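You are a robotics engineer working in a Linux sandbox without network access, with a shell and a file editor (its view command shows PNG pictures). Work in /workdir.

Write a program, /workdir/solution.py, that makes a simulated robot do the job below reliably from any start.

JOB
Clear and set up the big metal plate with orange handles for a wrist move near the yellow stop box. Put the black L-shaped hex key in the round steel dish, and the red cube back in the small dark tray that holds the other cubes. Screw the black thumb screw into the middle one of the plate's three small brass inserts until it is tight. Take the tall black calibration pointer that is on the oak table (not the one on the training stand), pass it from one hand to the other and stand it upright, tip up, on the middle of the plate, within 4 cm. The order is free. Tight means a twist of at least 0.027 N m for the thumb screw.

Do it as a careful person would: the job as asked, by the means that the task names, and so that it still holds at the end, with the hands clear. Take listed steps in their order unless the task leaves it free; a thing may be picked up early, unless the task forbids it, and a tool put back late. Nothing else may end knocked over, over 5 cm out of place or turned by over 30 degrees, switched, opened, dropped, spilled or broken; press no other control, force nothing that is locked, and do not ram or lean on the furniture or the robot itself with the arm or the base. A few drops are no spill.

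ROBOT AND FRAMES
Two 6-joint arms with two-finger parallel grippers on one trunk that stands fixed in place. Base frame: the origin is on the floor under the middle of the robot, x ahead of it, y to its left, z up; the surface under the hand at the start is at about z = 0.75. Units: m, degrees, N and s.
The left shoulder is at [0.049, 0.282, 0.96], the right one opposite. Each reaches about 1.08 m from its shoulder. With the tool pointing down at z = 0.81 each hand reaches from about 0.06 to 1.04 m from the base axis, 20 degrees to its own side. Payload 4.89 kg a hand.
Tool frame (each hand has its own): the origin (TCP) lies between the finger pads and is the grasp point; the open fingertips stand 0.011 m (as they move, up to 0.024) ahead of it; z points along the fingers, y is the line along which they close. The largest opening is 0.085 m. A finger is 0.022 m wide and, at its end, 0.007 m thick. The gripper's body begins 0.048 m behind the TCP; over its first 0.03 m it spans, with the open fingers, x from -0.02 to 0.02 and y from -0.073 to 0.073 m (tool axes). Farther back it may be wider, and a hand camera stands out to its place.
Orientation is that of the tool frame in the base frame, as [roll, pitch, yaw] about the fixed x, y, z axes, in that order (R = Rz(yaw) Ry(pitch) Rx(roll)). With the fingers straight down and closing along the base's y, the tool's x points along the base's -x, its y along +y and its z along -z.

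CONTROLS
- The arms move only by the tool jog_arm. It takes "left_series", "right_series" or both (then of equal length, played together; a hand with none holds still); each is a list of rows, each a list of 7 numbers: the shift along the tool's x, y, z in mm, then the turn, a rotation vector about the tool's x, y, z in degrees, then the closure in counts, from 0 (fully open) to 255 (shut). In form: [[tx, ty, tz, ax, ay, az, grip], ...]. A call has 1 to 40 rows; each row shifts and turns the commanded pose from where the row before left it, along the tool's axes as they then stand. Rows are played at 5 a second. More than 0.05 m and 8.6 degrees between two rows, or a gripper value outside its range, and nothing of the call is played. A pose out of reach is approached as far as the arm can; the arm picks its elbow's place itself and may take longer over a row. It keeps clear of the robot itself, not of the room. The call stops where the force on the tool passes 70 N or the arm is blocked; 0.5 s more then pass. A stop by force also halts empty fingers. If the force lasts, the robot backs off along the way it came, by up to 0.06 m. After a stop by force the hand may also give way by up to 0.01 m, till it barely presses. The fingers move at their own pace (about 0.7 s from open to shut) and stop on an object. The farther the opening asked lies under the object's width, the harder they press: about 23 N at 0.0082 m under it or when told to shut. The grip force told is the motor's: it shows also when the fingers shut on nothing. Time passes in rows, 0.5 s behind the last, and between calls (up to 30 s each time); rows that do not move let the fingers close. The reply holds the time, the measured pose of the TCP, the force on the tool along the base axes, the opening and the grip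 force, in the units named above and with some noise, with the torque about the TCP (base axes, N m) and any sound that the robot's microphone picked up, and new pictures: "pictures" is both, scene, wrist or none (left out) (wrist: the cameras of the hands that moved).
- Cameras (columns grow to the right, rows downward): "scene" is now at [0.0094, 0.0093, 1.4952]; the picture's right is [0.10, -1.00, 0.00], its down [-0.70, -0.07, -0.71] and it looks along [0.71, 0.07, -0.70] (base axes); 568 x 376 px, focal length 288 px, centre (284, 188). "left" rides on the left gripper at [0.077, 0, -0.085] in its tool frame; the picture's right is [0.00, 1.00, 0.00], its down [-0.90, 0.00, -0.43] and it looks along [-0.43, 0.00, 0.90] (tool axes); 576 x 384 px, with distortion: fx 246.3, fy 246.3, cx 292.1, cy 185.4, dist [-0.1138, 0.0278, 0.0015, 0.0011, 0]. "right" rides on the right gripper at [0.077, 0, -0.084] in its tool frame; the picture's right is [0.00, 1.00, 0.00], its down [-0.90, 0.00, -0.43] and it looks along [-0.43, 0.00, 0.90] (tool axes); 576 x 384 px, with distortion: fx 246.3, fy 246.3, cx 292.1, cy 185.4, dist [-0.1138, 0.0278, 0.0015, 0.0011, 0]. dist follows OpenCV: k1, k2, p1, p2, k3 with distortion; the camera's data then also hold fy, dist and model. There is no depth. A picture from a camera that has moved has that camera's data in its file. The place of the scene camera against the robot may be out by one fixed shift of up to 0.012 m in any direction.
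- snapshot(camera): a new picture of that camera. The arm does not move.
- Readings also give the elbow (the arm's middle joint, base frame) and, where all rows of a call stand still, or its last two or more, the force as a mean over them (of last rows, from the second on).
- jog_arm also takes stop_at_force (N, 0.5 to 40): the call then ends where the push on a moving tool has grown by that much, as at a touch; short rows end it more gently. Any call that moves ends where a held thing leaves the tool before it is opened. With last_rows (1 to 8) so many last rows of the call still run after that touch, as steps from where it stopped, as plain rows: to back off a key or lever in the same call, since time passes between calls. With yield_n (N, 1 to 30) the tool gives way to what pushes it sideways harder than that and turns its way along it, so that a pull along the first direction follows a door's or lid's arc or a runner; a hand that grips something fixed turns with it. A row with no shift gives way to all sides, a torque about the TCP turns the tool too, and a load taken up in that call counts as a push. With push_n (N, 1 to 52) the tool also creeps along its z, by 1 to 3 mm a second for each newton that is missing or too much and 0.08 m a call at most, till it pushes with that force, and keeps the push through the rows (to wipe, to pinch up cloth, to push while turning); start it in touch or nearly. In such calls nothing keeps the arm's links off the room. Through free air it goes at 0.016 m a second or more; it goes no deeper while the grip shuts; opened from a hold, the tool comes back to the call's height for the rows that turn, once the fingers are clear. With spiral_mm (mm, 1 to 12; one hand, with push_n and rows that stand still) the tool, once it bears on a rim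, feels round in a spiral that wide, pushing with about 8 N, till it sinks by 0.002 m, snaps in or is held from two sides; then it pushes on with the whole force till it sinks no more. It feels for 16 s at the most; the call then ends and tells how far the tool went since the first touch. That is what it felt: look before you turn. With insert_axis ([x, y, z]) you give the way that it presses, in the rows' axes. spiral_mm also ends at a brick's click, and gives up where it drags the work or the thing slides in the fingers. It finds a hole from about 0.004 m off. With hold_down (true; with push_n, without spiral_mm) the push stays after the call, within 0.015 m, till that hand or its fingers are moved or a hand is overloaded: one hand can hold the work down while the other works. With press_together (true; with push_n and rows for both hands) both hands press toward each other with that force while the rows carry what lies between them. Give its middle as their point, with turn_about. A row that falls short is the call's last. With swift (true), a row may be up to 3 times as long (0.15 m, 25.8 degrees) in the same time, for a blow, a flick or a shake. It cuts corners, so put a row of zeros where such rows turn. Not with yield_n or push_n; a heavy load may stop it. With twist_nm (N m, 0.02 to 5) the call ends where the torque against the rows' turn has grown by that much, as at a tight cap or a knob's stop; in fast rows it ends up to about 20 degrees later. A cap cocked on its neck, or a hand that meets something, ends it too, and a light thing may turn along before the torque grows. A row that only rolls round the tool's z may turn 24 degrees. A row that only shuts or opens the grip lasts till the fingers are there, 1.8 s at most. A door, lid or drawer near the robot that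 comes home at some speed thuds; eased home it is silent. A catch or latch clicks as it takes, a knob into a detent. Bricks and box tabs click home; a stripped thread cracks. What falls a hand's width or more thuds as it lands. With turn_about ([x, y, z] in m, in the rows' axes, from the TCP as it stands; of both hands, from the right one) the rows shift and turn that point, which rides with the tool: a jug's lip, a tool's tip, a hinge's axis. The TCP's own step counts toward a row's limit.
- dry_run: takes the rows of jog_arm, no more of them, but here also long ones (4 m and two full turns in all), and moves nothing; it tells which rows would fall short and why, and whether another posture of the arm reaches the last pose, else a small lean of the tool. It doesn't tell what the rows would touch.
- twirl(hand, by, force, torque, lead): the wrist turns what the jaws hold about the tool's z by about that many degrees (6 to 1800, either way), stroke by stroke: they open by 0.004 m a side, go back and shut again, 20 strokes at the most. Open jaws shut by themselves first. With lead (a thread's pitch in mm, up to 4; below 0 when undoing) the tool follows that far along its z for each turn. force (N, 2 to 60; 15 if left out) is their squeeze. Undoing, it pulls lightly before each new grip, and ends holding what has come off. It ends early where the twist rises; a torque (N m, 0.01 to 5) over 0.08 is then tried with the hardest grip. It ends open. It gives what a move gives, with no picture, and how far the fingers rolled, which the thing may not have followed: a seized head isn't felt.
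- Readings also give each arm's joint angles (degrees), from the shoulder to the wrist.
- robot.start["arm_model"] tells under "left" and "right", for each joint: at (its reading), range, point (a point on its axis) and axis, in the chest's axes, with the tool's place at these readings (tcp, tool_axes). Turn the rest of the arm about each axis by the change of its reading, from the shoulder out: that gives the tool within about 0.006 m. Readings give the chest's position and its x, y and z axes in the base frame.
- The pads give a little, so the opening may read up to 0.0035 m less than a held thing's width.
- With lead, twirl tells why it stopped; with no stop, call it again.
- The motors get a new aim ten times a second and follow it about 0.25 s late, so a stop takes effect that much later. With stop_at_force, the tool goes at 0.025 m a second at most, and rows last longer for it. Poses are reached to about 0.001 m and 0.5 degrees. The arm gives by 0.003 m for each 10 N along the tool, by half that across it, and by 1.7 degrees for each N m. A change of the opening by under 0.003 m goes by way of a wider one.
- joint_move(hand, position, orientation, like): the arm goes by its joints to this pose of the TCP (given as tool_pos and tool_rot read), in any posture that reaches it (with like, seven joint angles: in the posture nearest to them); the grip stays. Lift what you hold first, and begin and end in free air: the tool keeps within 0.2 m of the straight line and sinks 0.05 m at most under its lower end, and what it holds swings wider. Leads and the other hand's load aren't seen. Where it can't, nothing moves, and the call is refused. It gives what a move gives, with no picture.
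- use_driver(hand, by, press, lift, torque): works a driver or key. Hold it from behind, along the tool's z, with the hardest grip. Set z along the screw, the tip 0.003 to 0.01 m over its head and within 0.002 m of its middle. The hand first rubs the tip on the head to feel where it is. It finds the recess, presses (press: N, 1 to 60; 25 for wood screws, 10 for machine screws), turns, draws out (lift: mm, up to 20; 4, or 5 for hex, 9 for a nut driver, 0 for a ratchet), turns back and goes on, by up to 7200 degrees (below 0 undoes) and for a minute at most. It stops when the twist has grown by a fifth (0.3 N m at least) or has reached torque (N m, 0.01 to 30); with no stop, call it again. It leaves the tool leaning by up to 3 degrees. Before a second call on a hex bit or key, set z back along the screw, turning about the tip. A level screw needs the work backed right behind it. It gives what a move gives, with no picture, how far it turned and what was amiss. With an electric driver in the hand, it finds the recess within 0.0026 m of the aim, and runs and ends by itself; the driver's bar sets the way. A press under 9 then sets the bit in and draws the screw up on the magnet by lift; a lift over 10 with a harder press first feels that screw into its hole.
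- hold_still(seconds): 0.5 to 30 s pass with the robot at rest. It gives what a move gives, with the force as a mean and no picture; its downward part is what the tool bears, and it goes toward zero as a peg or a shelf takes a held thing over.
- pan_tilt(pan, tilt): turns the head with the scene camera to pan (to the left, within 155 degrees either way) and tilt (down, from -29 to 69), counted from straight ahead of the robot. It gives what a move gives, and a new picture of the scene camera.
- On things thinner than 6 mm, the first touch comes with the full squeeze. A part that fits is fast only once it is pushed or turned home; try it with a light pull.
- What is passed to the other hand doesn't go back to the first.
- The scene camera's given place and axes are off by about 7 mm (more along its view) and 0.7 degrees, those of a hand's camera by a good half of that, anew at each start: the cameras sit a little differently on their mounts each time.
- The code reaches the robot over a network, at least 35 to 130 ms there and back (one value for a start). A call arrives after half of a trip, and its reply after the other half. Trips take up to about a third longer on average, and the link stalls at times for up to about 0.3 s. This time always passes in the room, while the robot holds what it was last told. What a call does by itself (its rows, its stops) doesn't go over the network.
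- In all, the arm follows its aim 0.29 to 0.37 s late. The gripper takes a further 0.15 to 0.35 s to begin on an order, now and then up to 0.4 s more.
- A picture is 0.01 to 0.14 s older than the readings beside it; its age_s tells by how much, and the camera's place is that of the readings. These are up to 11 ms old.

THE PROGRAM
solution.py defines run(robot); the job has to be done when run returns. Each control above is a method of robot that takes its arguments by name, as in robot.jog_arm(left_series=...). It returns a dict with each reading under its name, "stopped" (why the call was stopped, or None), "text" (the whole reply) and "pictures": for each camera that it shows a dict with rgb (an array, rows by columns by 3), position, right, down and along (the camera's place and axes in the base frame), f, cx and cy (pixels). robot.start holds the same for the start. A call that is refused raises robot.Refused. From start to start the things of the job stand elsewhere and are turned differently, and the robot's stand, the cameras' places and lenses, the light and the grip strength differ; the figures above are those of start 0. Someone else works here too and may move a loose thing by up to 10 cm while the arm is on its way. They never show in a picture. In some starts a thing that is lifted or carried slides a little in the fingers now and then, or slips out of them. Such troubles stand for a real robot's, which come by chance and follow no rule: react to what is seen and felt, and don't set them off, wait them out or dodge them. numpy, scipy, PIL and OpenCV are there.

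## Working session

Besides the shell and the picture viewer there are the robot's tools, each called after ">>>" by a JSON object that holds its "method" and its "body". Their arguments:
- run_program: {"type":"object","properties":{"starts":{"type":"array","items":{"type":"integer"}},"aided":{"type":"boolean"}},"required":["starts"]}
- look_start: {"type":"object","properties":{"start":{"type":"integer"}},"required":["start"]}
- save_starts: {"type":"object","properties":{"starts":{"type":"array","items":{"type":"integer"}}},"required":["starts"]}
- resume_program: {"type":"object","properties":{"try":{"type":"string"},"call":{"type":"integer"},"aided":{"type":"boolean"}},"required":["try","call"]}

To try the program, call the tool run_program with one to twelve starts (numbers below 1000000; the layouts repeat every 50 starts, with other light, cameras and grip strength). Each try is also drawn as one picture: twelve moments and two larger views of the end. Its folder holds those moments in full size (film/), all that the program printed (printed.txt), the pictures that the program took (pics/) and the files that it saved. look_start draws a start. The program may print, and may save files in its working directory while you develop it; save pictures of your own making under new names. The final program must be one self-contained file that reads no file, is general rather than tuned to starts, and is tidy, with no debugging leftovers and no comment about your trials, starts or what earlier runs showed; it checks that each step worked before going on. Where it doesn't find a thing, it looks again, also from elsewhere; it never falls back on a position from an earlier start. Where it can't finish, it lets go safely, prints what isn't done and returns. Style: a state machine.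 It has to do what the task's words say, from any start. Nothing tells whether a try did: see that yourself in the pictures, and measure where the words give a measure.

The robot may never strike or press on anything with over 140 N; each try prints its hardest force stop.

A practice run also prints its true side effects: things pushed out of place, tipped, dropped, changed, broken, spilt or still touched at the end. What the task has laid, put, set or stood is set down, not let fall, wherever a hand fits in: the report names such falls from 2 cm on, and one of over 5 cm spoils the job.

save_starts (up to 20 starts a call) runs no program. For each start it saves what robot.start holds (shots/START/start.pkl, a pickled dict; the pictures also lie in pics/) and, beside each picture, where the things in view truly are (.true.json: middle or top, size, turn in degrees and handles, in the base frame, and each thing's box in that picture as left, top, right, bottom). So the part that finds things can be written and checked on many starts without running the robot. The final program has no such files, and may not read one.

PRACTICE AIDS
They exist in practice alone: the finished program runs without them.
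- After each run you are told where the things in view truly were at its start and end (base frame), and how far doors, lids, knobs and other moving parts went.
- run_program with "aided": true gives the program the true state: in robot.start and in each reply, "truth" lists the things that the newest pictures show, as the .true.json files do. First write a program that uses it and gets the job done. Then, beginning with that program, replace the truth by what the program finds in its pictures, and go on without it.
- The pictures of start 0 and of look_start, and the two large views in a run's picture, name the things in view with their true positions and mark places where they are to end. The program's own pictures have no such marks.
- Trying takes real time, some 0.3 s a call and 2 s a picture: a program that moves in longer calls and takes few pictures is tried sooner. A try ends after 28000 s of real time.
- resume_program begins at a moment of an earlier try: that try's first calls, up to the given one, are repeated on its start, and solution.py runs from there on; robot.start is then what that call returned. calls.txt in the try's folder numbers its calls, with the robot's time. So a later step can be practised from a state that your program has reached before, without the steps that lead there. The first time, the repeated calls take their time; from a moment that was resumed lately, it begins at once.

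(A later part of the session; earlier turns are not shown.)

```bash
cd /workdir && wc -l dev/src/*.py && cat dev/build.py && cat dev/ed.py && awk 'length>100' dev/src/*.py | wc -l
```

```text
  115 dev/src/a_geometry.py
  132 dev/src/b_shapes.py
  238 dev/src/c_vision.py
  136 dev/src/d_scene.py
  121 dev/src/e_arm.py
  361 dev/src/f_hand.py
  577 dev/src/g_job.py
 1680 total
import sys,glob
src=[open(f).read().rstrip('\n') for f in sorted(glob.glob('/workdir/dev/src/[a-z]_*.py'))]
text='\n\n\n'.join(src)+'\n'
if len(sys.argv)>1:
    text+='\n\n'+open('/workdir/dev/harness.py').read().replace('OPTIONS = {}','OPTIONS = dict('+', '.join(sys.argv[2:])+')')
open('/workdir/solution.py','w').write(text)
print(text.count('\n'),'lines')
def ed(f,*pairs):
    p=f'/workdir/dev/src/{f}.py'; s=open(p).read()
    for a,b in zip(pairs[::2],pairs[1::2]):
        assert s.count(a)==1,(f,s.count(a),a)
        s=s.replace(a,b)
    open(p,'w').write(s)
47
```

```bash
cd /workdir && cat -n dev/src/a_geometry.py dev/src/b_shapes.py
```

```text
     1	"""Clears the fixture plate and sets it up for a wrist move.
     2	
     3	The hex key goes into the dish, the red cube into the tray, the pointer from hand to hand onto
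     4	the middle of the plate and the thumb screw into the middle insert. Things are found by fitting
     5	their known shapes to the pictures, and moves are checked against a model of arms and table.
     6	Lengths are in metres and angles in degrees, except that shapes are drawn up in millimetres.
     7	"""
     8	import copy
     9	import enum
    10	import itertools
    11	from dataclasses import dataclass, replace
    12	
    13	import cv2
    14	import numpy as np
    15	from scipy import ndimage
    16	from scipy.optimize import least_squares
    17	from scipy.spatial.distance import cdist
    18	from scipy.spatial.transform import Rotation
    19	
    20	
    21	class Setback(Exception):
    22	    """A step did not work out; the state machine recovers and tries again."""
    23	
    24	
    25	# ------------------------------------------------------------------------------------ geometry
    26	
    27	UP = np.array([0.0, 0.0, 1.0])
    28	norm, inverse = np.linalg.norm, np.linalg.inv
    29	
    30	
    31	def frame(position=(0, 0, 0), yaw=0.0, pitch=0.0, roll=0.0):
    32	    """Rigid transform as a 4 x 4 matrix; arrays of arguments give a stack of them."""
    33	    angles = np.stack(np.broadcast_arrays(roll, pitch, yaw), axis=-1)
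    34	    result = np.tile(np.eye(4), angles.shape[:-1] + (1, 1))
    35	    result[..., :3, :3] = Rotation.from_euler("xyz", angles, degrees=True).as_matrix()
    36	    result[..., :3, 3] = position
    37	    return result
    38	
    39	
    40	def carry(transform, points):
    41	    """Points of a frame, expressed in that frame's parent."""
    42	    points = np.asarray(points, float)
    43	    if transform.ndim == 2:
    44	        return points @ transform[:3, :3].T + transform[:3, 3]
    45	    return points @ transform[:, :3, :3].transpose(0, 2, 1) + transform[:, None, :3, 3]
    46	
    47	
    48	FREE = np.eye(6)   # twists: shifts of a millimetre along x, y, z and turns of a degree about them
    49	ON_GROUND = FREE[[0, 1, 5]]
    50	
    51	
    52	def twisted(pose, twist):
    53	    result = frame(pose[:3, 3] + twist[:3] / 1000)
    54	    result[:3, :3] = Rotation.from_rotvec(twist[3:], degrees=True).as_matrix() @ pose[:3, :3]
    55	    return result
    56	
    57	
    58	def wrap(angle):
    59	    return (angle + 180) % 360 - 180
    60	
    61	
    62	def heading(vector):
    63	    return np.degrees(np.arctan2(vector[1], vector[0]))
    64	
    65	
    66	def compass(yaw):
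    67	    """Level unit vector with this heading."""
    68	    return np.array([np.cos(np.radians(yaw)), np.sin(np.radians(yaw)), 0.0])
    69	
    70	
    71	def grid(xs, ys):
    72	    return np.stack(np.meshgrid(xs, ys, indexing="ij"), axis=-1).reshape(-1, 2)
    73	
    74	
    75	def box(xs, ys, zs):
    76	    return np.array(list(itertools.product(xs, ys, zs))) / 1000
    77	
    78	
    79	def rod(start, end, radius, end_radius=None, sides=20):
    80	    """Corners of a prism or cone between two points."""
    81	    start, end = np.array(start, float), np.array(end, float)
    82	    axis = (end - start) / norm(end - start)
    83	    first = np.cross(axis, UP) if abs(axis[2]) < 0.9 else np.array([1.0, 0.0, 0.0])
    84	    angles = np.arange(sides) * 2 * np.pi / sides
    85	    ring = np.outer(np.cos(angles), first) + np.outer(np.sin(angles), np.cross(axis, first))
    86	    return np.vstack([start + radius * ring, end + (end_radius or radius) * ring]) / 1000
    87	
    88	
    89	def border(flat_parts, parts, spacing, gap):
    90	    """Samples the outline that convex parts have together in a flat picture of them.
    91	
    92	    Gives the points on the parts, their outward normals in the picture and their parts' numbers.
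    93	    """
    94	    flat_parts = [flat.astype(np.float32) for flat in flat_parts]
    95	    hulls = [cv2.convexHull(flat, returnPoints=False)[:, 0] for flat in flat_parts]
    96	    points, normals, owners = [], [], []
    97	    for number, (part, flat, hull) in enumerate(zip(parts, flat_parts, hulls)):
    98	        ring = np.append(hull, hull[0])
    99	        sides = np.diff(flat[ring], axis=0)
   100	        way = np.append(0, np.cumsum(norm(sides, axis=1)))
   101	        count = int(np.clip(way[-1] / spacing, 12, 90))
   102	        at = (np.arange(count) + 0.5) * way[-1] / count
   103	        side = sides[np.searchsorted(way, at) - 1]
   104	        normal = side[:, ::-1] * [1, -1] / norm(side, axis=1, keepdims=True)
   105	        both = np.hstack([part, flat])[ring]
   106	        samples = np.column_stack([np.interp(at, way, column) for column in both.T])
   107	        others = [flat_parts[i][hulls[i]] for i in range(len(parts)) if i != number]
   108	        free = [all(cv2.pointPolygonTest(other, tuple(spot), False) < 0 for other in others)
   109	                for spot in samples[:, 3:] + gap * normal]
   110	        points.append(samples[free, :3])
   111	        normals.append(normal[free])
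   112	        owners.append(np.full(sum(free), number))
   113	    return np.vstack(points), np.vstack(normals), np.concatenate(owners)
   114	
   115	
   116	# -------------------------------------------------------------------------------------- things
   117	
   118	TABLE_TOP = 0.75
   119	PLATE_HEIGHT = 0.032
   120	PLATE_HALF = np.array([0.249, 0.398])
   121	INSERT_ROW = np.array([-0.178, -0.063, PLATE_HEIGHT])   # the middle insert, in the plate's frame
   122	INSERT_SPACING = 0.08
   123	DISH_FLOOR, DISH_RADIUS = 0.014, 0.074
   124	TRAY_FLOOR, TRAY_INNER_HALF = 0.003, np.array([0.039, 0.058])
   125	CUBE_SIDE = 0.03
   126	SCREWED_IN_HEIGHT = 0.022
   127	
   128	
   129	class Thing:
   130	    """A rigid thing made of convex parts, and where it was last seen.
   131	
   132	    `seen` are the parts that stand out in `tint`, `solid` those that a hand can run into.
   133	    `stances` names the ways it can rest, each as (pitch, roll, yaws that look different).
   134	    `sure` is the least score of a fit that counts as a sighting. A `loose` thing may have fallen
   135	    onto something and lie propped up.
   136	    """
   137	
   138	    def __init__(self, name, tint, seen, solid=None, stances=None, sure=0.62, loose=False):
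   139	        self.name, self.tint, self.seen, self.sure, self.loose = name, tint, seen, sure, loose
   140	        self.solid = solid or seen
   141	        self.stances = stances or {"upright": (0, 0, [0])}
   142	        self.pose, self.stance, self.propped = None, "upright", False
   143	        self.middle = np.zeros(3)   # the point of it that is put on a goal
   144	        self.ambiguous = False      # it looks much the same in all its stances
   145	
   146	    @property
   147	    def position(self):
   148	        return self.pose[:3, 3]
   149	
   150	    @property
   151	    def yaw(self):
   152	        ahead, left = self.pose[:3, :2].T
   153	        return heading(ahead) if abs(ahead[2]) < 0.7 else heading(left) - 90
   154	
   155	    @property
   156	    def top(self):
   157	        """The direction, in its own frame, that points up when it rests in its stance."""
   158	        return self.resting(self.stance)[2, :3]
   159	
   160	    def resting(self, stance):
   161	        """Its pose when it rests in this stance at the origin."""
   162	        pitch, roll, _ = self.stances[stance]
   163	        tipped = frame(pitch=pitch, roll=roll)
   164	        return frame(-carry(tipped, np.vstack(self.solid))[:, 2].min() * UP) @ tipped
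   165	
   166	    def parts(self):
   167	        return [] if self.pose is None else [carry(self.pose, part) for part in self.solid]
   168	
   169	    def bonus(self, view, pose):
   170	        """Evidence for a pose that the outline does not give."""
   171	        return 0.0
   172	
   173	
   174	class Screw(Thing):
   175	    """Only the knob is dark; the steel shank shows as a streak that is unlike both its sides."""
   176	
   177	    def bonus(self, view, pose):
   178	        heights, radii = np.array([[-10, -13, -17, -19, -21], [6, 6, 2, 2, 2]])[..., None] / 1000
   179	        sight = (view.pose - pose)[:3, 3]
   180	        across = np.cross(pose[:3, 2], sight)
   181	        offsets = radii * [-1, 1, -0.6, 0, 0.6] + [-0.003, 0.003, 0, 0, 0]
   182	        pixels = view.project(carry(pose, heights * UP)[:, None] + offsets[..., None] * across / norm(across))
   183	        knob = [carry(pose, self.seen[0])] if sight @ pose[:3, 2] > 0 else []
   184	        shown = np.isfinite(view.sample(view.masked(view.tints["dark"], knob), pixels[:, 2:]))
   185	        colours = np.stack([view.sample(view.rgb[..., i], pixels) for i in range(3)], axis=-1) + 20
   186	        unlike = np.abs(np.log(colours[:, 2:, None] / colours[:, None, :2])).max(axis=3).min(axis=2)
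   187	        streak = np.nan_to_num(unlike * shown).max(axis=1)[shown.any(axis=1)]
   188	        return 0.06 * ((streak / 0.3).clip(0, 1) - 0.6).sum()
   189	
   190	
   191	def make_things():
   192	    def turns(span, step):
   193	        return np.arange(0, span, step)
   194	
   195	    corners = list(itertools.product((-237, 237), (-229, 229)))
   196	    handles = [box((x - 11, x + 11), np.add(y, ys), zs) for x, y in corners
   197	               for ys, zs in [((-58, 58), (57, 71)), ((-67, -48), (32, 62)), ((48, 67), (32, 62))]]
   198	    posts = [box((x - 11, x + 11), (y - 68, y + 68), (32, 71)) for x, y in corners]
   199	    stop_box = box((-208, -136), (171, 243), (62, 96))
   200	    cord = box((-205, -140), (259, 440), (32, 42))
   201	    plate = Thing("plate", "vivid", [stop_box] + handles,
   202	                  [box((-249, 249), (-398, 398), (0, 32)), box((-208, -136), (171, 259), (32, 100)),
   203	                   rod((-172, 207, 96), (-172, 207, 132), 22), cord] + posts,
   204	                  {"upright": (0, 0, turns(360, 2))})
   205	    wall = [carry(frame(yaw=yaw), box((62, 75), (-19, 19), (0, 42))) for yaw in turns(360, 30)]
   206	    dish = Thing("dish", "steel", [rod((0, 0, 41), (0, 0, 42), 75.3, sides=48)], wall)
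   207	    tray = Thing("tray", "dark", [box((-42, 42), (-61, 61), (0, 16))],
   208	                 [box((-42, 42), (-61, 61), (0, 16)), box((-35, 35), (-54, 54), (3, 33))],
   209	                 {"upright": (0, 0, turns(180, 6))})
   210	    arms = [rod((-56, 0, 0), (28, 0, 0), 2.9, sides=6), rod((36, 8, 0), (36, 33, 0), 2.9, sides=6)]
   211	    bend = np.vstack([arms[0][6:], arms[1][:6], rod((33, 2, 0), (34, 3, 0), 2.9, sides=6)])
   212	    key = Thing("hex key", "dark", arms + [bend], None,
   213	                {"upright": (0, 0, turns(360, 5)), "flipped": (0, 180, turns(360, 5)),
   214	                 "hooked": (-10, -90, turns(360, 5))}, loose=True)
   215	    key.middle = np.array([-0.01, 0.0165, 0])
   216	    cube = Thing("red cube", "red", [box(*[(-15, 15)] * 3)], None,
   217	                 {"upright": (0, 0, turns(90, 15))}, sure=0.45, loose=True)
   218	    knob = rod((0, 0, -6.5), (0, 0, 6.5), 11.7)
   219	    screw = Screw("thumb screw", "dark", [knob],
   220	                  [knob, rod((0, 0, -15), (0, 0, -6.5), 6), rod((0, 0, -22.5), (0, 0, -15), 2)],
   221	                  {"upright": (0, 0, [0]), "head down": (180, 0, [0]),
   222	                   "lying": (90, 0, turns(360, 20)), "leaning": (58.8, 0, turns(360, 30))})
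   223	    screw.ambiguous = True
   224	    stem = np.vstack([rod((0, 0, 6), (0, 0, 122), 7.2), rod((0, 0, 122), (0, 0, 137), 7.2, 1)])
   225	    pointer = Thing("pointer", "dark", [box((-28, 28), (-28, 28), (0, 6)), stem], None,
   226	                    {"upright": (0, 0, turns(90, 10)), "lying": (100.5, 0, turns(360, 5))}, loose=True)
   227	    return plate, dish, tray, key, cube, screw, pointer
   228	
   229	
   230	def finger_reach(opening):
   231	    """How far the fingertips stand ahead of the TCP."""
   232	    return np.interp(opening, [0.02, 0.031, 0.052, 0.07, 0.085], [24, 23.3, 20.5, 16, 11]) / 1000
   233	
   234	
   235	def finger_parts(opening):
   236	    """Pads, fingers and links of a gripper as six-sided solids in the tool frame."""
   237	    inner, tip = 500 * opening, 1000 * finger_reach(opening)
   238	    sections = [[(11, inner, inner + 6.5, tip), (11, inner, inner + 6.5, tip - 6)],
   239	                [(11, inner, inner + 12.5, tip - 6), (12, inner, inner + 18, tip - 38)],
   240	                [(16, inner, inner + 22, tip - 42), (20, 6 + inner / 5, 58 + inner / 3, -66)]]
   241	    return [np.vstack([box((-x, x), (side * near, side * far), [z]) for x, near, far, z in pair])
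   242	            for side in (1, -1) for pair in sections]
   243	
   244	
   245	PALM = box((-22, 22), (-36, 36), (-80, -58))
   246	
   247	
```

```bash
cd /workdir && cat -n dev/src/c_vision.py
```

```text
     1	# -------------------------------------------------------------------------------------- vision
     2	
     3	def camera_pose(picture):
     4	    pose = np.eye(4)
     5	    pose[:3] = np.column_stack([picture[key] for key in ("right", "down", "along", "position")])
     6	    return pose
     7	
     8	
     9	class View:
    10	    """A picture without its lens distortion. In each of its tints one kind of thing is dark."""
    11	
    12	    def __init__(self, picture, pose, covers=()):
    13	        self.lens = np.array([[picture["f"], 0, picture["cx"]],
    14	                              [0, picture.get("fy", picture["f"]), picture["cy"]], [0, 0, 1.0]])
    15	        rgb = np.ascontiguousarray(picture["rgb"][..., :3])
    16	        if picture.get("dist") is not None:
    17	            rgb = cv2.undistort(rgb, self.lens, np.array(picture["dist"], float))
    18	        self.covers = list(covers)
    19	        self.stand_at(pose)
    20	        self.rgb = cv2.GaussianBlur(rgb.astype(np.float32), (0, 0), 0.6)
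    21	        red, green, blue = (self.rgb + 8).transpose(2, 0, 1)
    22	        pale = (self.rgb.min(axis=2) + 8) / (self.rgb.max(axis=2) + 8)
    23	        self.tints = {"dark": red,
    24	                      "red": np.clip(np.maximum(green, blue) / red, 0.3, 0.75) - 0.2,
    25	                      "vivid": np.minimum(pale, 0.45),
    26	                      "steel": np.clip((red - blue) / (red + 20), 0.15, 0.4)}
    27	
    28	    def stand_at(self, pose):
    29	        self.pose, self.matrix = pose, self.lens @ inverse(pose)[:3]
    30	
    31	    def project(self, points):
    32	        image = np.asarray(points) @ self.matrix[:, :3].T + self.matrix[:, 3]
    33	        return image[..., :2] / np.maximum(image[..., 2:], 0.01)
    34	
    35	    def scale(self, point):
    36	        """Pixels to a metre at this point."""
    37	        return self.lens[0, 0] / norm(point - self.pose[:3, 3])
    38	
    39	    def masked(self, image, covers=()):
    40	        """A copy of an image with NaN where the fingers or other known parts are in the way."""
    41	        hidden = np.zeros(image.shape, np.uint8)
    42	        for part in self.covers + list(covers):
    43	            if (part @ self.matrix[2, :3] + self.matrix[2, 3]).max() > 0.01:
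    44	                hull = cv2.convexHull(np.round(self.project(part)).astype(np.int32))
    45	                cv2.fillConvexPoly(hidden, hull, 1)
    46	        return np.where(cv2.dilate(hidden, np.ones((5, 5), np.uint8)), np.nan, image)
    47	
    48	    @staticmethod
    49	    def sample(image, pixels, order=1):
    50	        return ndimage.map_coordinates(image, np.moveaxis(pixels[..., ::-1], -1, 0), order=order,
    51	                                       cval=np.nan)
    52	
    53	
    54	def contrast(inner, outer):
    55	    """1 where the inside is at most half as bright as the outside, 0 where they are alike."""
    56	    return np.clip(2 * (outer - inner) / outer, -0.5, 1)
    57	
    58	
    59	def search(view, image, thing, stances, spots, variety):
    60	    """Rough poses of a thing that rests on one of the ground spots, the likeliest first.
    61	
    62	    Up to `variety` differently turned ones are given for one place and stance.
    63	    """
    64	    guesses = []
    65	    for stance in stances:
    66	        rest, yaws = thing.resting(stance), thing.stances[stance][2]
    67	        parts = [carry(rest, part) for part in thing.seen]
    68	        anchor = parts[0].mean(axis=0)
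    69	        halves = np.array([min(cv2.minAreaRect(1000 * part[:, :2].astype(np.float32))[1]) / 2000
    70	                           for part in parts])
    71	        centres = spots + anchor[2] * UP
    72	        middle = view.sample(image, view.project(centres), 0)
    73	        centres, middle = centres[np.isfinite(middle)], middle[np.isfinite(middle)]
    74	        if not len(centres):
    75	            continue
    76	        gap = (2.5 / view.scale(np.median(centres, axis=0)) + 0.002
    77	               + 0.3 * min(np.ptp(parts[0][:, 2]), 0.03))
    78	        ring = np.array([compass(yaw) for yaw in range(0, 360, 45)]) * (1.5 * halves[0] + gap)
    79	        around = view.sample(image, view.project(centres[:, None] + ring), 0)
    80	        promise = np.nan_to_num(contrast(middle[:, None], around), nan=0.5).mean(axis=1)
    81	        centres = centres[np.argsort(-promise)[:min((promise > 0.3).sum(), 60000 // len(yaws))]]
    82	
    83	        points, normals, owners = border([1000 * part[:, :2] for part in parts], parts, 15, 4)
    84	        points[:, 2] = [parts[owner][:, 2].mean() for owner in owners]
    85	        outward = np.pad(normals, ((0, 0), (0, 1)))
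    86	        probes = np.stack([points - outward * np.minimum(halves[owners], gap)[:, None],
    87	                           points + outward * gap]) - anchor
    88	        for yaw in yaws:
    89	            places = centres[:, None, None] + carry(frame(yaw=yaw), probes)
    90	            inner, outer = view.sample(image, view.project(places), 0).transpose(1, 0, 2)
    91	            scores = np.nan_to_num(contrast(inner, outer), nan=0.3).mean(axis=1)
    92	            guesses += [(scores[i], stance, centres[i], frame(centres[i], yaw) @ frame(-anchor) @ rest)
    93	                        for i in np.argsort(-scores)[:12] if scores[i] > 0.35]
    94	    chosen = []
    95	    for _, stance, centre, pose in sorted(guesses, key=lambda guess: -guess[0]):
    96	        rivals = [other for other in chosen if other[0] == stance]
    97	        likeness = [pose[:3, :2].ravel() @ other[2][:3, :2].ravel()
    98	                    for other in rivals if norm(centre - other[1]) < 0.025]
    99	        if len(rivals) < variety + 4 and len(likeness) < variety and max(likeness, default=0) < 1.85:
   100	            chosen.append((stance, centre, pose))
   101	    return [(stance, pose) for stance, _, pose in chosen]
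   102	
   103	
   104	def edges(view, image, thing, pose, reach):
   105	    """Outline points of a thing, and how far out and how strong the edge found at each is."""
   106	    parts = [carry(pose, part) for part in thing.seen]
   107	    points, normals, owners = border([view.project(part) for part in parts], parts, 3, 2)
   108	    steps = np.arange(-reach - 2.5, reach + 2.6, 0.5)
   109	    pixels = view.project(points)
   110	    profiles = view.sample(image, pixels[:, None] + steps[:, None] * normals[:, None])
   111	    visible = np.isfinite(profiles[:, np.abs(steps) <= 3]).all(axis=1)
   112	    windows = np.lib.stride_tricks.sliding_window_view(profiles[visible], 11, axis=1)
   113	    steps = steps[5:-5]
   114	    strength = np.nan_to_num(contrast(windows[..., :6].min(axis=2), windows[..., 5:].max(axis=2)))
   115	    slope = np.nan_to_num(windows[..., 6] - windows[..., 4]).clip(0) * strength.clip(0) ** 2
   116	    best = (slope * np.exp(-0.5 * (steps / reach) ** 2)).argmax(axis=1)
   117	    weights = slope ** 2 * (np.abs(steps - steps[best, None]) <= 1) + 1e-12
   118	    shifts = weights @ steps / weights.sum(axis=1)
   119	    return (points[visible], normals[visible], owners[visible], shifts,
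   120	            strength[np.arange(len(best)), best].clip(0), visible.mean())
   121	
   122	
   123	def fit(sights, thing, pose, freedoms, slack=0.008, in_sight=0.75):
   124	    """Slides a thing's outline onto the edges in some (view, image) pairs; gives pose and score.
   125	
   126	    `freedoms` are the twists by which the thing can move. The score suffers where less than the
   127	    share `in_sight` of the outline can be seen.
   128	    """
   129	    scale = sights[0][0].scale(pose[:3, 3])
   130	    for reach in np.round([max(3, slack * scale), max(3, slack * scale / 2), 3, 3]):
   131	        rows = []
   132	        for view, image in sights:
   133	            points, normals, _, shifts, strength, _ = edges(view, image, thing, pose, reach)
   134	            own, before = carry(inverse(pose), points), view.project(points)
   135	            moved = np.array([view.project(carry(twisted(pose, twist), own)) for twist in freedoms])
   136	            rows.append((((moved - before) * normals).sum(axis=2).T, shifts, strength))
   137	        slopes, shifts, strength = map(np.concatenate, zip(*rows))
   138	        change = np.zeros(len(freedoms))
   139	        for _ in range(6):
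   140	            weights = strength ** 2 / (1 + ((slopes @ change - shifts) / (reach / 3)) ** 2)
   141	            change = np.linalg.solve(slopes.T * weights @ slopes + 0.03 * np.eye(len(freedoms)),
   142	                                     slopes.T * weights @ shifts)
   143	        pose = twisted(pose, change @ freedoms)
   144	    return pose, np.mean([match(*sight, thing, pose, in_sight) for sight in sights])
   145	
   146	
   147	def match(view, image, thing, pose, in_sight):
   148	    """How well the outline of a thing, and that of its worst part, lie on edges: from 0 to 1."""
   149	    points, _, owners, shifts, strength, share = edges(view, image, thing, pose, 3)
   150	    if len(points) < 8:
   151	        return 0.0
   152	    size = np.ptp(np.vstack(thing.seen), axis=0).max()
   153	    tolerance = 1.5 + view.scale(pose[:3, 3]) * (0.0003 + 0.01 * size)
   154	    agreement = strength * np.exp(-(shifts / tolerance) ** 2)
   155	    each = [agreement[owners == owner].mean() for owner in set(owners) if (owners == owner).sum() > 7]
   156	    score = 0.7 * agreement.mean() + 0.3 * min(each, default=agreement.mean())
   157	    return score * min(1.0, share / in_sight)
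   158	
   159	
   160	def brass_map(view, spots):
   161	    """How much yellower than its surroundings the plate is at each spot of a patch."""
   162	    red, _, blue = view.rgb.transpose(2, 0, 1)
   163	    yellow = (red - blue) / (cv2.blur(red, (15, 15)) + 20)
   164	    values = view.sample(view.masked(yellow), view.project(spots))
   165	    return np.nan_to_num(values - np.median(values[np.isfinite(values)])) if np.isfinite(
   166	        values).any() else np.zeros(values.shape)
   167	
   168	
   169	def patch(centre, yaw, half, step):
   170	    """Square of level points around a centre, as rows and columns."""
   171	    offsets = np.arange(-half, half + step / 2, step)
   172	    flat = np.pad(grid(offsets, offsets), ((0, 0), (0, 1)))
   173	    return carry(frame(centre, yaw), flat).reshape(len(offsets), len(offsets), 3)
   174	
   175	
   176	def colourfulness(view, centre):
   177	    """How strongly coloured the picture is about a point, from 0 to 1."""
   178	    pixels = view.project(patch(centre, 0, 0.008, 0.002))
   179	    vividness = (view.rgb.max(axis=2) - view.rgb.min(axis=2)) / (view.rgb.max(axis=2) + 30)
   180	    return np.nan_to_num(view.sample(vividness, pixels), nan=0.3).mean()
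   181	
   182	
   183	def find_insert_row(view, plate):
   184	    """The middle one of three brass rings in a row, near where the plate's pose puts it."""
   185	    spots = patch(carry(plate, INSERT_ROW), heading(plate[:, 0]), 0.06, 0.002)
   186	    rings = []
   187	    for place in (-1, 0, 1):
   188	        brass = ndimage.gaussian_filter(brass_map(view, spots + place * INSERT_SPACING * plate[:3, 1]), 1)
   189	        spot = brass - ndimage.grey_opening(brass, 9)
   190	        rings.append(ndimage.maximum_filter(spot, 5) if place else spot)
   191	    score = np.min(rings, axis=0)
   192	    return spots.reshape(-1, 3)[score.argmax()] if score.max() > 0.06 else None
   193	
   194	
   195	def find_ring(view, guess):
   196	    """Pixel of the dark bore of the brass ring near a point, or None."""
   197	    spots = patch(guess, 0, 0.022, 0.0005)
   198	    brass = brass_map(view, spots)
   199	    blob = ndimage.gaussian_filter(brass, 5) - ndimage.gaussian_filter(brass, 12)
   200	    blob[norm(spots - guess, axis=2) > 0.016] = 0
   201	    if blob.max() < 0.04:
   202	        return None
   203	    centre = spots.reshape(-1, 3)[blob.argmax()]
   204	    light = view.sample(view.masked(view.tints["dark"]), view.project(spots))
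   205	    for radius in (0.0045, 0.004, 0.004):
   206	        inside = norm(spots - centre, axis=2) < radius
   207	        bore = (np.percentile(light[inside], 60) - light[inside]).clip(0)
   208	        if not bore.max() > 0.15 * light[inside].max():
   209	            return None
   210	        centre = bore @ spots[inside] / bore.sum()
   211	    return view.project(centre)
   212	
   213	
   214	def adjust(sightings, names, row, yaw):
   215	    """Solves for the hand cameras' mounts and the row of inserts from rings seen in many views.
   216	
   217	    A sighting is (camera name, view, ring number, pixel). Gives each camera's correction, the middle
   218	    insert, the plate's yaw and the sightings' errors in pixels.
   219	    """
   220	    def unpack(x):
   221	        mounts = {name: frame(x[6 * i:6 * i + 3] * 0.004, *x[6 * i + 3:6 * i + 6] * 0.5)
   222	                  for i, name in enumerate(names)}
   223	        return mounts, row + x[-5:-2] * [0.02, 0.02, 0.001], yaw + 3 * x[-2], INSERT_SPACING + x[-1] * 0.002
   224	
   225	    def errors(x):
   226	        mounts, middle, turn, spacing = unpack(x)
   227	        result = []
   228	        for name, view, number, pixel in sightings:
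   229	            point = middle + number * spacing * compass(turn + 90)
   230	            image = view.lens @ carry(inverse(view.pose @ mounts[name]), point)
   231	            result.append(image[:2] / image[2] - pixel)
   232	        return np.array(result)
   233	
   234	    best = least_squares(lambda x: np.append(errors(x) / 0.4, x), np.zeros(6 * len(names) + 5),
   235	                         loss="soft_l1").x
   236	    return *unpack(best)[:3], norm(errors(best), axis=1)
   237	
   238	
```

```bash
cd /workdir && cp -r dev/src dev/src_019 && cat -n dev/src/d_scene.py; cat -n dev/src/e_arm.py
```

```text
     1	# --------------------------------------------------------------------------------------- scene
     2	
     3	WORK_AREA = np.array([[-0.72, -0.66], [0.249, 0.398]])   # the plate and the table before it
     4	BESIDE_WORK_AREA = [box((-260, 500), (-1400, -430), (0, 240)),
     5	                    box((-800, -260), (-1400, -690), (0, 200))]
     6	FAINT, CLEAR = 0.42, 0.88   # scores of a fit that is just worth following, and of a doubtless one
     7	TRUNK = [box((-400, 165), (-600, 600), (0, 815)), box((-400, 70), (-80, 80), (0, 1700))]
     8	
     9	
    10	class Scene:
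    11	    """What is known of the table and the things on it."""
    12	
    13	    def __init__(self):
    14	        self.things = make_things()
    15	        self.plate, self.dish, self.tray, self.key, self.cube, self.screw, self.pointer = self.things
    16	
    17	    @property
    18	    def table(self):
    19	        return TABLE_TOP if self.plate.pose is None else self.plate.position[2]
    20	
    21	    @property
    22	    def insert(self):
    23	        return carry(self.plate.pose, INSERT_ROW)
    24	
    25	    @staticmethod
    26	    def within(thing, spots, half):
    27	        """Which spots lie in a rectangle, or a circle, about a thing's middle."""
    28	        spots = np.atleast_2d(spots)[:, :2]
    29	        if thing.pose is None:
    30	            return np.zeros(len(spots), bool)
    31	        local = (spots - thing.position[:2]) @ thing.pose[:2, :2]
    32	        return (np.abs(local) < half).all(axis=1) if np.ndim(half) else norm(local, axis=1) < half
    33	
    34	    def ground(self, spots):
    35	        """The points of table, plate, dish or tray that lie under these spots."""
    36	        heights = np.select([self.within(self.plate, spots, PLATE_HALF),
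    37	                             self.within(self.dish, spots, DISH_RADIUS),
    38	                             self.within(self.tray, spots, TRAY_INNER_HALF)],
    39	                            [PLATE_HEIGHT, DISH_FLOOR, TRAY_FLOOR], 0.0)
    40	        return np.column_stack([np.atleast_2d(spots)[:, :2], self.table + heights])
    41	
    42	    def in_work_area(self, spots):
    43	        local = (spots[:, :2] - self.plate.position[:2]) @ self.plate.pose[:2, :2]
    44	        beside = (local[:, 0] > -PLATE_HALF[0]) & (local[:, 1] < -PLATE_HALF[1])
    45	        return ((local > WORK_AREA[0]) & (local < WORK_AREA[1])).all(axis=1) & ~beside
    46	
    47	    def places(self, thing, near, radius):
    48	        """Ground spots on which to look for a thing."""
    49	        step = 0.006 if thing in (self.plate, self.dish, self.tray) else 0.003
    50	        offsets = np.arange(-radius, radius, step)
    51	        spots = near[:2] + grid(offsets, offsets)
    52	        if thing is not self.plate:
    53	            spots = spots[self.in_work_area(spots)]
    54	        if thing in (self.dish, self.tray):
    55	            spots = spots[~self.within(self.plate, spots, PLATE_HALF + 0.03)]
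    56	        if thing in (self.plate, self.dish, self.tray):
    57	            return np.column_stack([spots, np.full(len(spots), self.table)])
    58	        return self.ground(spots)
    59	
    60	    def sights(self, views, thing, pose=None):
    61	        """The views, each with its image in the thing's tint.
    62	
    63	        Left out is what could be taken for the thing, and the dish if it may overhang this pose.
    64	        """
    65	        others = {self.plate: [], self.cube: [],
    66	                  self.dish: [self.tray, self.pointer, self.screw, self.cube]}.get(
    67	            thing, [self.tray, self.pointer, self.screw, self.key, self.cube])
    68	        covers = [part for other in others if other is not thing for part in other.parts()]
    69	        if thing is not self.plate:
    70	            covers += self.plate.parts()[0 if thing is self.dish else 1:]
    71	        if pose is not None and self.dish.pose is not None:
    72	            if carry(pose, np.vstack(thing.solid))[:, 2].max() < self.table + DISH_FLOOR:
    73	                covers.append(carry(self.dish.pose, self.dish.seen[0]))
    74	        return [(view, view.masked(view.tints[thing.tint], covers)) for view in views]
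    75	
    76	    def spot(self, views, thing, near, radius):
    77	        """Looks for a thing around a point, and notes its likeliest pose; gives the score of that.
    78	
    79	        A single view tells little about height, so a thing that seems propped up needs more views.
    80	        """
    81	        if not views:
    82	            return 0.0
    83	        sights, spots, fits = self.sights(views, thing), self.places(thing, near, radius), []
    84	        stances = [stance for stance in thing.stances if stance != "hooked" or len(views) > 1]
    85	        for stance, guess in search(*sights[0], thing, stances, spots, 3 * len(views)):
    86	            pose, score = fit(self.sights(views, thing, guess), thing, guess, ON_GROUND)
    87	            score += np.mean([thing.bonus(view, pose) for view in views])
    88	            fits.append((score, pose, stance, False))
    89	        fits.sort(key=lambda found: -found[0])
    90	        if fits and fits[0][0] < CLEAR and thing.loose and views[0].scale(near) > 700:
    91	            nearer = [frame(share * (views[0].pose - guess)[:3, 3]) @ guess
    92	                      for _, guess, _, _ in fits[:4 * len(views)] for share in (0, 0.07, 0.14)]
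    93	            fits += self.propped_fits(sights, thing, nearer)
    94	        score, *best = max(fits, key=lambda found: found[0], default=[0])
    95	        if score > FAINT:
    96	            thing.pose, thing.stance, thing.propped = best
    97	        return score
    98	
    99	    def propped_fits(self, sights, thing, guesses):
   100	        """Fits in which a thing is clearly off the ground, by as much as things near it allow."""
   101	        own = np.vstack(thing.solid)
   102	        for guess in guesses:
   103	            pose, score = fit(sights, thing, guess, FREE, 0.012)
   104	            stance = max(thing.stances, key=lambda name: thing.resting(name)[2, :3] @ pose[2, :3])
   105	            points = carry(pose, own)
   106	            rises = points[:, 2] - carry(thing.resting(stance), own)[:, 2] - self.ground(points)[:, 2].min()
   107	            if 0.008 < np.abs(rises).max() < 0.09 and -0.008 < points[:, 2].min() - self.table < 0.08:
   108	                yield score - 0.08, pose, stance, True
   109	
   110	    def track(self, view, thing):
   111	        """Whether a thing is still about where it was; sharpens its pose if so."""
   112	        pose, score = fit(self.sights([view], thing, thing.pose), thing, thing.pose, ON_GROUND, 0.004, 0.4)
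   113	        if score > FAINT:
   114	            thing.pose = pose
   115	        return score > FAINT
   116	
   117	    def is_free(self, spot, thing):
   118	        """Whether there is level ground all round a spot, with nothing but this thing near."""
   119	        ring = self.ground([spot + 0.06 * compass(yaw) for yaw in range(0, 360, 45)])
   120	        posts = self.posts([thing])
   121	        return np.ptp(ring[:, 2]) == 0 and gaps(spot, posts[posts[:, -1] > spot[2] + 0.002]) > 0.065
   122	
   123	    def posts(self, without=()):
   124	        """Everything in the way as upright boxes: middle, cosine, sine, half sizes and top."""
   125	        parts = TRUNK + [box((0, 2000), (-2000, 2000), [1000 * self.table])]
   126	        if self.plate.pose is not None:
   127	            parts += [carry(self.plate.pose, part) for part in BESIDE_WORK_AREA]
   128	        parts += [part for thing in self.things if thing not in without for part in thing.parts()]
   129	        posts = []
   130	        for part in parts:
   131	            middle, size, angle = cv2.minAreaRect(1000 * part[:, :2].astype(np.float32))
   132	            posts.append([*np.divide(middle, 1000), *compass(angle)[:2], *np.divide(size, 2000),
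   133	                          part[:, 2].max()])
   134	        return np.array(posts)
   135	
   136	
     1	# ---------------------------------------------------------------------------------------- arms
     2	# A tool pose is (x, y, z, yaw, lean): the fingers close along a level line, and lean from straight
     3	# down towards the heading `yaw`. At a positive lean the camera is under the hand.
     4	
     5	MARGIN = 0.025   # the room that a move keeps wherever it can
     6	HAND_BALLS = np.array([[0, 0, -90, 42], [0, 0, -140, 46], [82, 0, -98, 23], [50, 0, -112, 22],
     7	                       [-40, 0, -92, 24], [-40, 0, -122, 24]]) / 1000   # middle and radius
     8	
     9	
    10	def tool_frame(pose):
    11	    pose = np.asarray(pose, float)
    12	    return frame(pose[..., :3], pose[..., 3], 180 - pose[..., 4])
    13	
    14	
    15	def tool_pose(tool):
    16	    lean = np.degrees(np.arctan2(-tool[2, 0], -tool[2, 2]))
    17	    return np.array([*tool[:3, 3], heading(tool[:, 1]) - 90, lean])
    18	
    19	
    20	def shifted(pose, shift):
    21	    return pose + np.append(shift, [0, 0])
    22	
    23	
    24	def raised(pose, height):
    25	    return shifted(pose, height * UP)
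    26	
    27	
    28	def backed(pose, distance):
    29	    return shifted(pose, -distance * tool_frame(pose)[:3, 2])
    30	
    31	
    32	def aimed(point, yaw, lean, offset):
    33	    """The tool pose that has a point at this offset in its own frame."""
    34	    pose = np.array([*point, yaw, lean])
    35	    return shifted(pose, -tool_frame(pose)[:3, :3] @ offset)
    36	
    37	
    38	def steps(corners, stride, turn=7.5):
    39	    """Poses along straight legs between corners, each within one row of the one before."""
    40	    poses = []
    41	    for start, end in zip(corners, corners[1:]):
    42	        count = int(np.ceil(max(norm(end[:3] - start[:3]) / stride, norm(end[3:] - start[3:]) / turn)))
    43	        poses += list(np.linspace(start, end, count + 1)[1:])
    44	    return poses or [corners[-1]]
    45	
    46	
    47	def gaps(points, posts):
    48	    """How far each point is from the nearest post."""
    49	    x, y, z = np.moveaxis(points[..., None].astype(np.float32), -2, 0)
    50	    middle_x, middle_y, cosine, sine, half_x, half_y, top = posts.astype(np.float32).T
    51	    along = np.abs((x - middle_x) * cosine + (y - middle_y) * sine) - half_x
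    52	    across = np.abs((y - middle_y) * cosine - (x - middle_x) * sine) - half_y
    53	    return np.maximum(np.maximum(along, across), z - top).min(axis=-1)
    54	
    55	
    56	def squeeze(room, least=0.001):
    57	    """The cost of having only this much room at some poses."""
    58	    if room.min() < least:
    59	        return np.inf
    60	    return 10 * (MARGIN - room).clip(0).sum() + 200 * (0.003 - room).clip(0).sum()
    61	
    62	
    63	def cheapest(options, surcharge):
    64	    """The best of some (cost, option) pairs, or None. Surcharges are only worked out as needed."""
    65	    best, lowest = None, np.inf
    66	    for cost, option in sorted(options, key=lambda pair: pair[0]):
    67	        if cost >= lowest:
    68	            break
    69	        cost += surcharge(option)
    70	        if cost < lowest:
    71	            best, lowest = option, cost
    72	    return best
    73	
    74	
    75	class Arm:
    76	    """Where an arm's links are for given frames of its tool, with the elbow up."""
    77	
    78	    def __init__(self, start, side):
    79	        model = start["arm_model"][side]
    80	        points, axes = np.array(model["point"]), np.array(model["axis"])
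    81	        self.sign = 1 if side == "left" else -1
    82	        self.base = points[0] @ np.array(start["chest axes"]) + start["chest position"]
    83	        self.upper, self.fore = norm(np.cross(points[[3, 4]] - points[[1, 3]], axes[1]), axis=1)
    84	        self.offset = abs((points[5] - points[0]) @ axes[1])
    85	        self.wrist = abs((points[6] - points[5]) @ axes[5])
    86	        self.flange = abs((model["tcp"] - points[5]) @ axes[6])
    87	
    88	    def solve(self, tools):
    89	        """Gives the slack in the joints (as a length), the tool's roll, its yaw and balls of the arm.
    90	
    91	        The yaw is counted so that a turn from one to another stays in the last joint's range.
    92	        """
    93	        fingers, back = tools[:, :3, 2], -tools[:, :3, 0]
    94	        centre = tools[:, :3, 3] - self.flange * fingers
    95	        radius = norm((centre - self.base)[:, :2], axis=1)
    96	        swing = (heading((centre - self.base).T)
    97	                 + self.sign * np.degrees(np.arcsin((self.offset / radius).clip(max=1))))
    98	        ahead, across = frame(yaw=swing)[:, :3, :2].transpose(2, 0, 1)
    99	        link = np.cross(across, fingers)
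   100	        spread = norm(link, axis=1)
   101	        link /= -spread[:, None]
   102	        roll = np.degrees(np.arctan2((np.cross(back, link) * fingers).sum(axis=1),
   103	                                     (back * link).sum(axis=1)))
   104	        inward = -self.sign * self.offset * across
   105	        wrist = centre - self.wrist * link - inward
   106	        span = norm(wrist - self.base, axis=1, keepdims=True)
   107	        along = (span ** 2 + self.upper ** 2 - self.fore ** 2) / (2 * span)
   108	        aside = np.sqrt((self.upper ** 2 - along ** 2).clip(0))
   109	        line = (wrist - self.base) / span
   110	        elbow = self.base + along * line + aside * np.cross(line, across)
   111	
   112	        forearm = [elbow + share * (wrist - elbow) for share in np.linspace(1, 0, 6)]
   113	        upper_arm = [self.base + inward + share * (elbow - self.base) for share in (0.4, 0.7, 1)]
   114	        links = np.stack(forearm + upper_arm + [wrist + inward, centre], axis=1)
   115	        hand = carry(tools, HAND_BALLS[:, :3])
   116	        radii = np.append([0.05] * 5 + [0.065] * 4 + [0.055] * 2, HAND_BALLS[:, 3])
   117	        folded = norm(hand[:, :, None] - links[:, None, :5], axis=-1) - HAND_BALLS[:, 3:] - 0.036
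   118	        slack = np.min([2.5 * (self.upper + self.fore - 0.01 - span[:, 0]), span[:, 0] - 0.17,
   119	                        radius - 0.23, 0.0025 * (171 - np.abs(roll)), 0.4 * (spread - 0.52),
   120	                        folded.min(axis=(1, 2))], axis=0)
   121	        return slack, swing + roll, np.concatenate([links, hand], axis=1), radii
```

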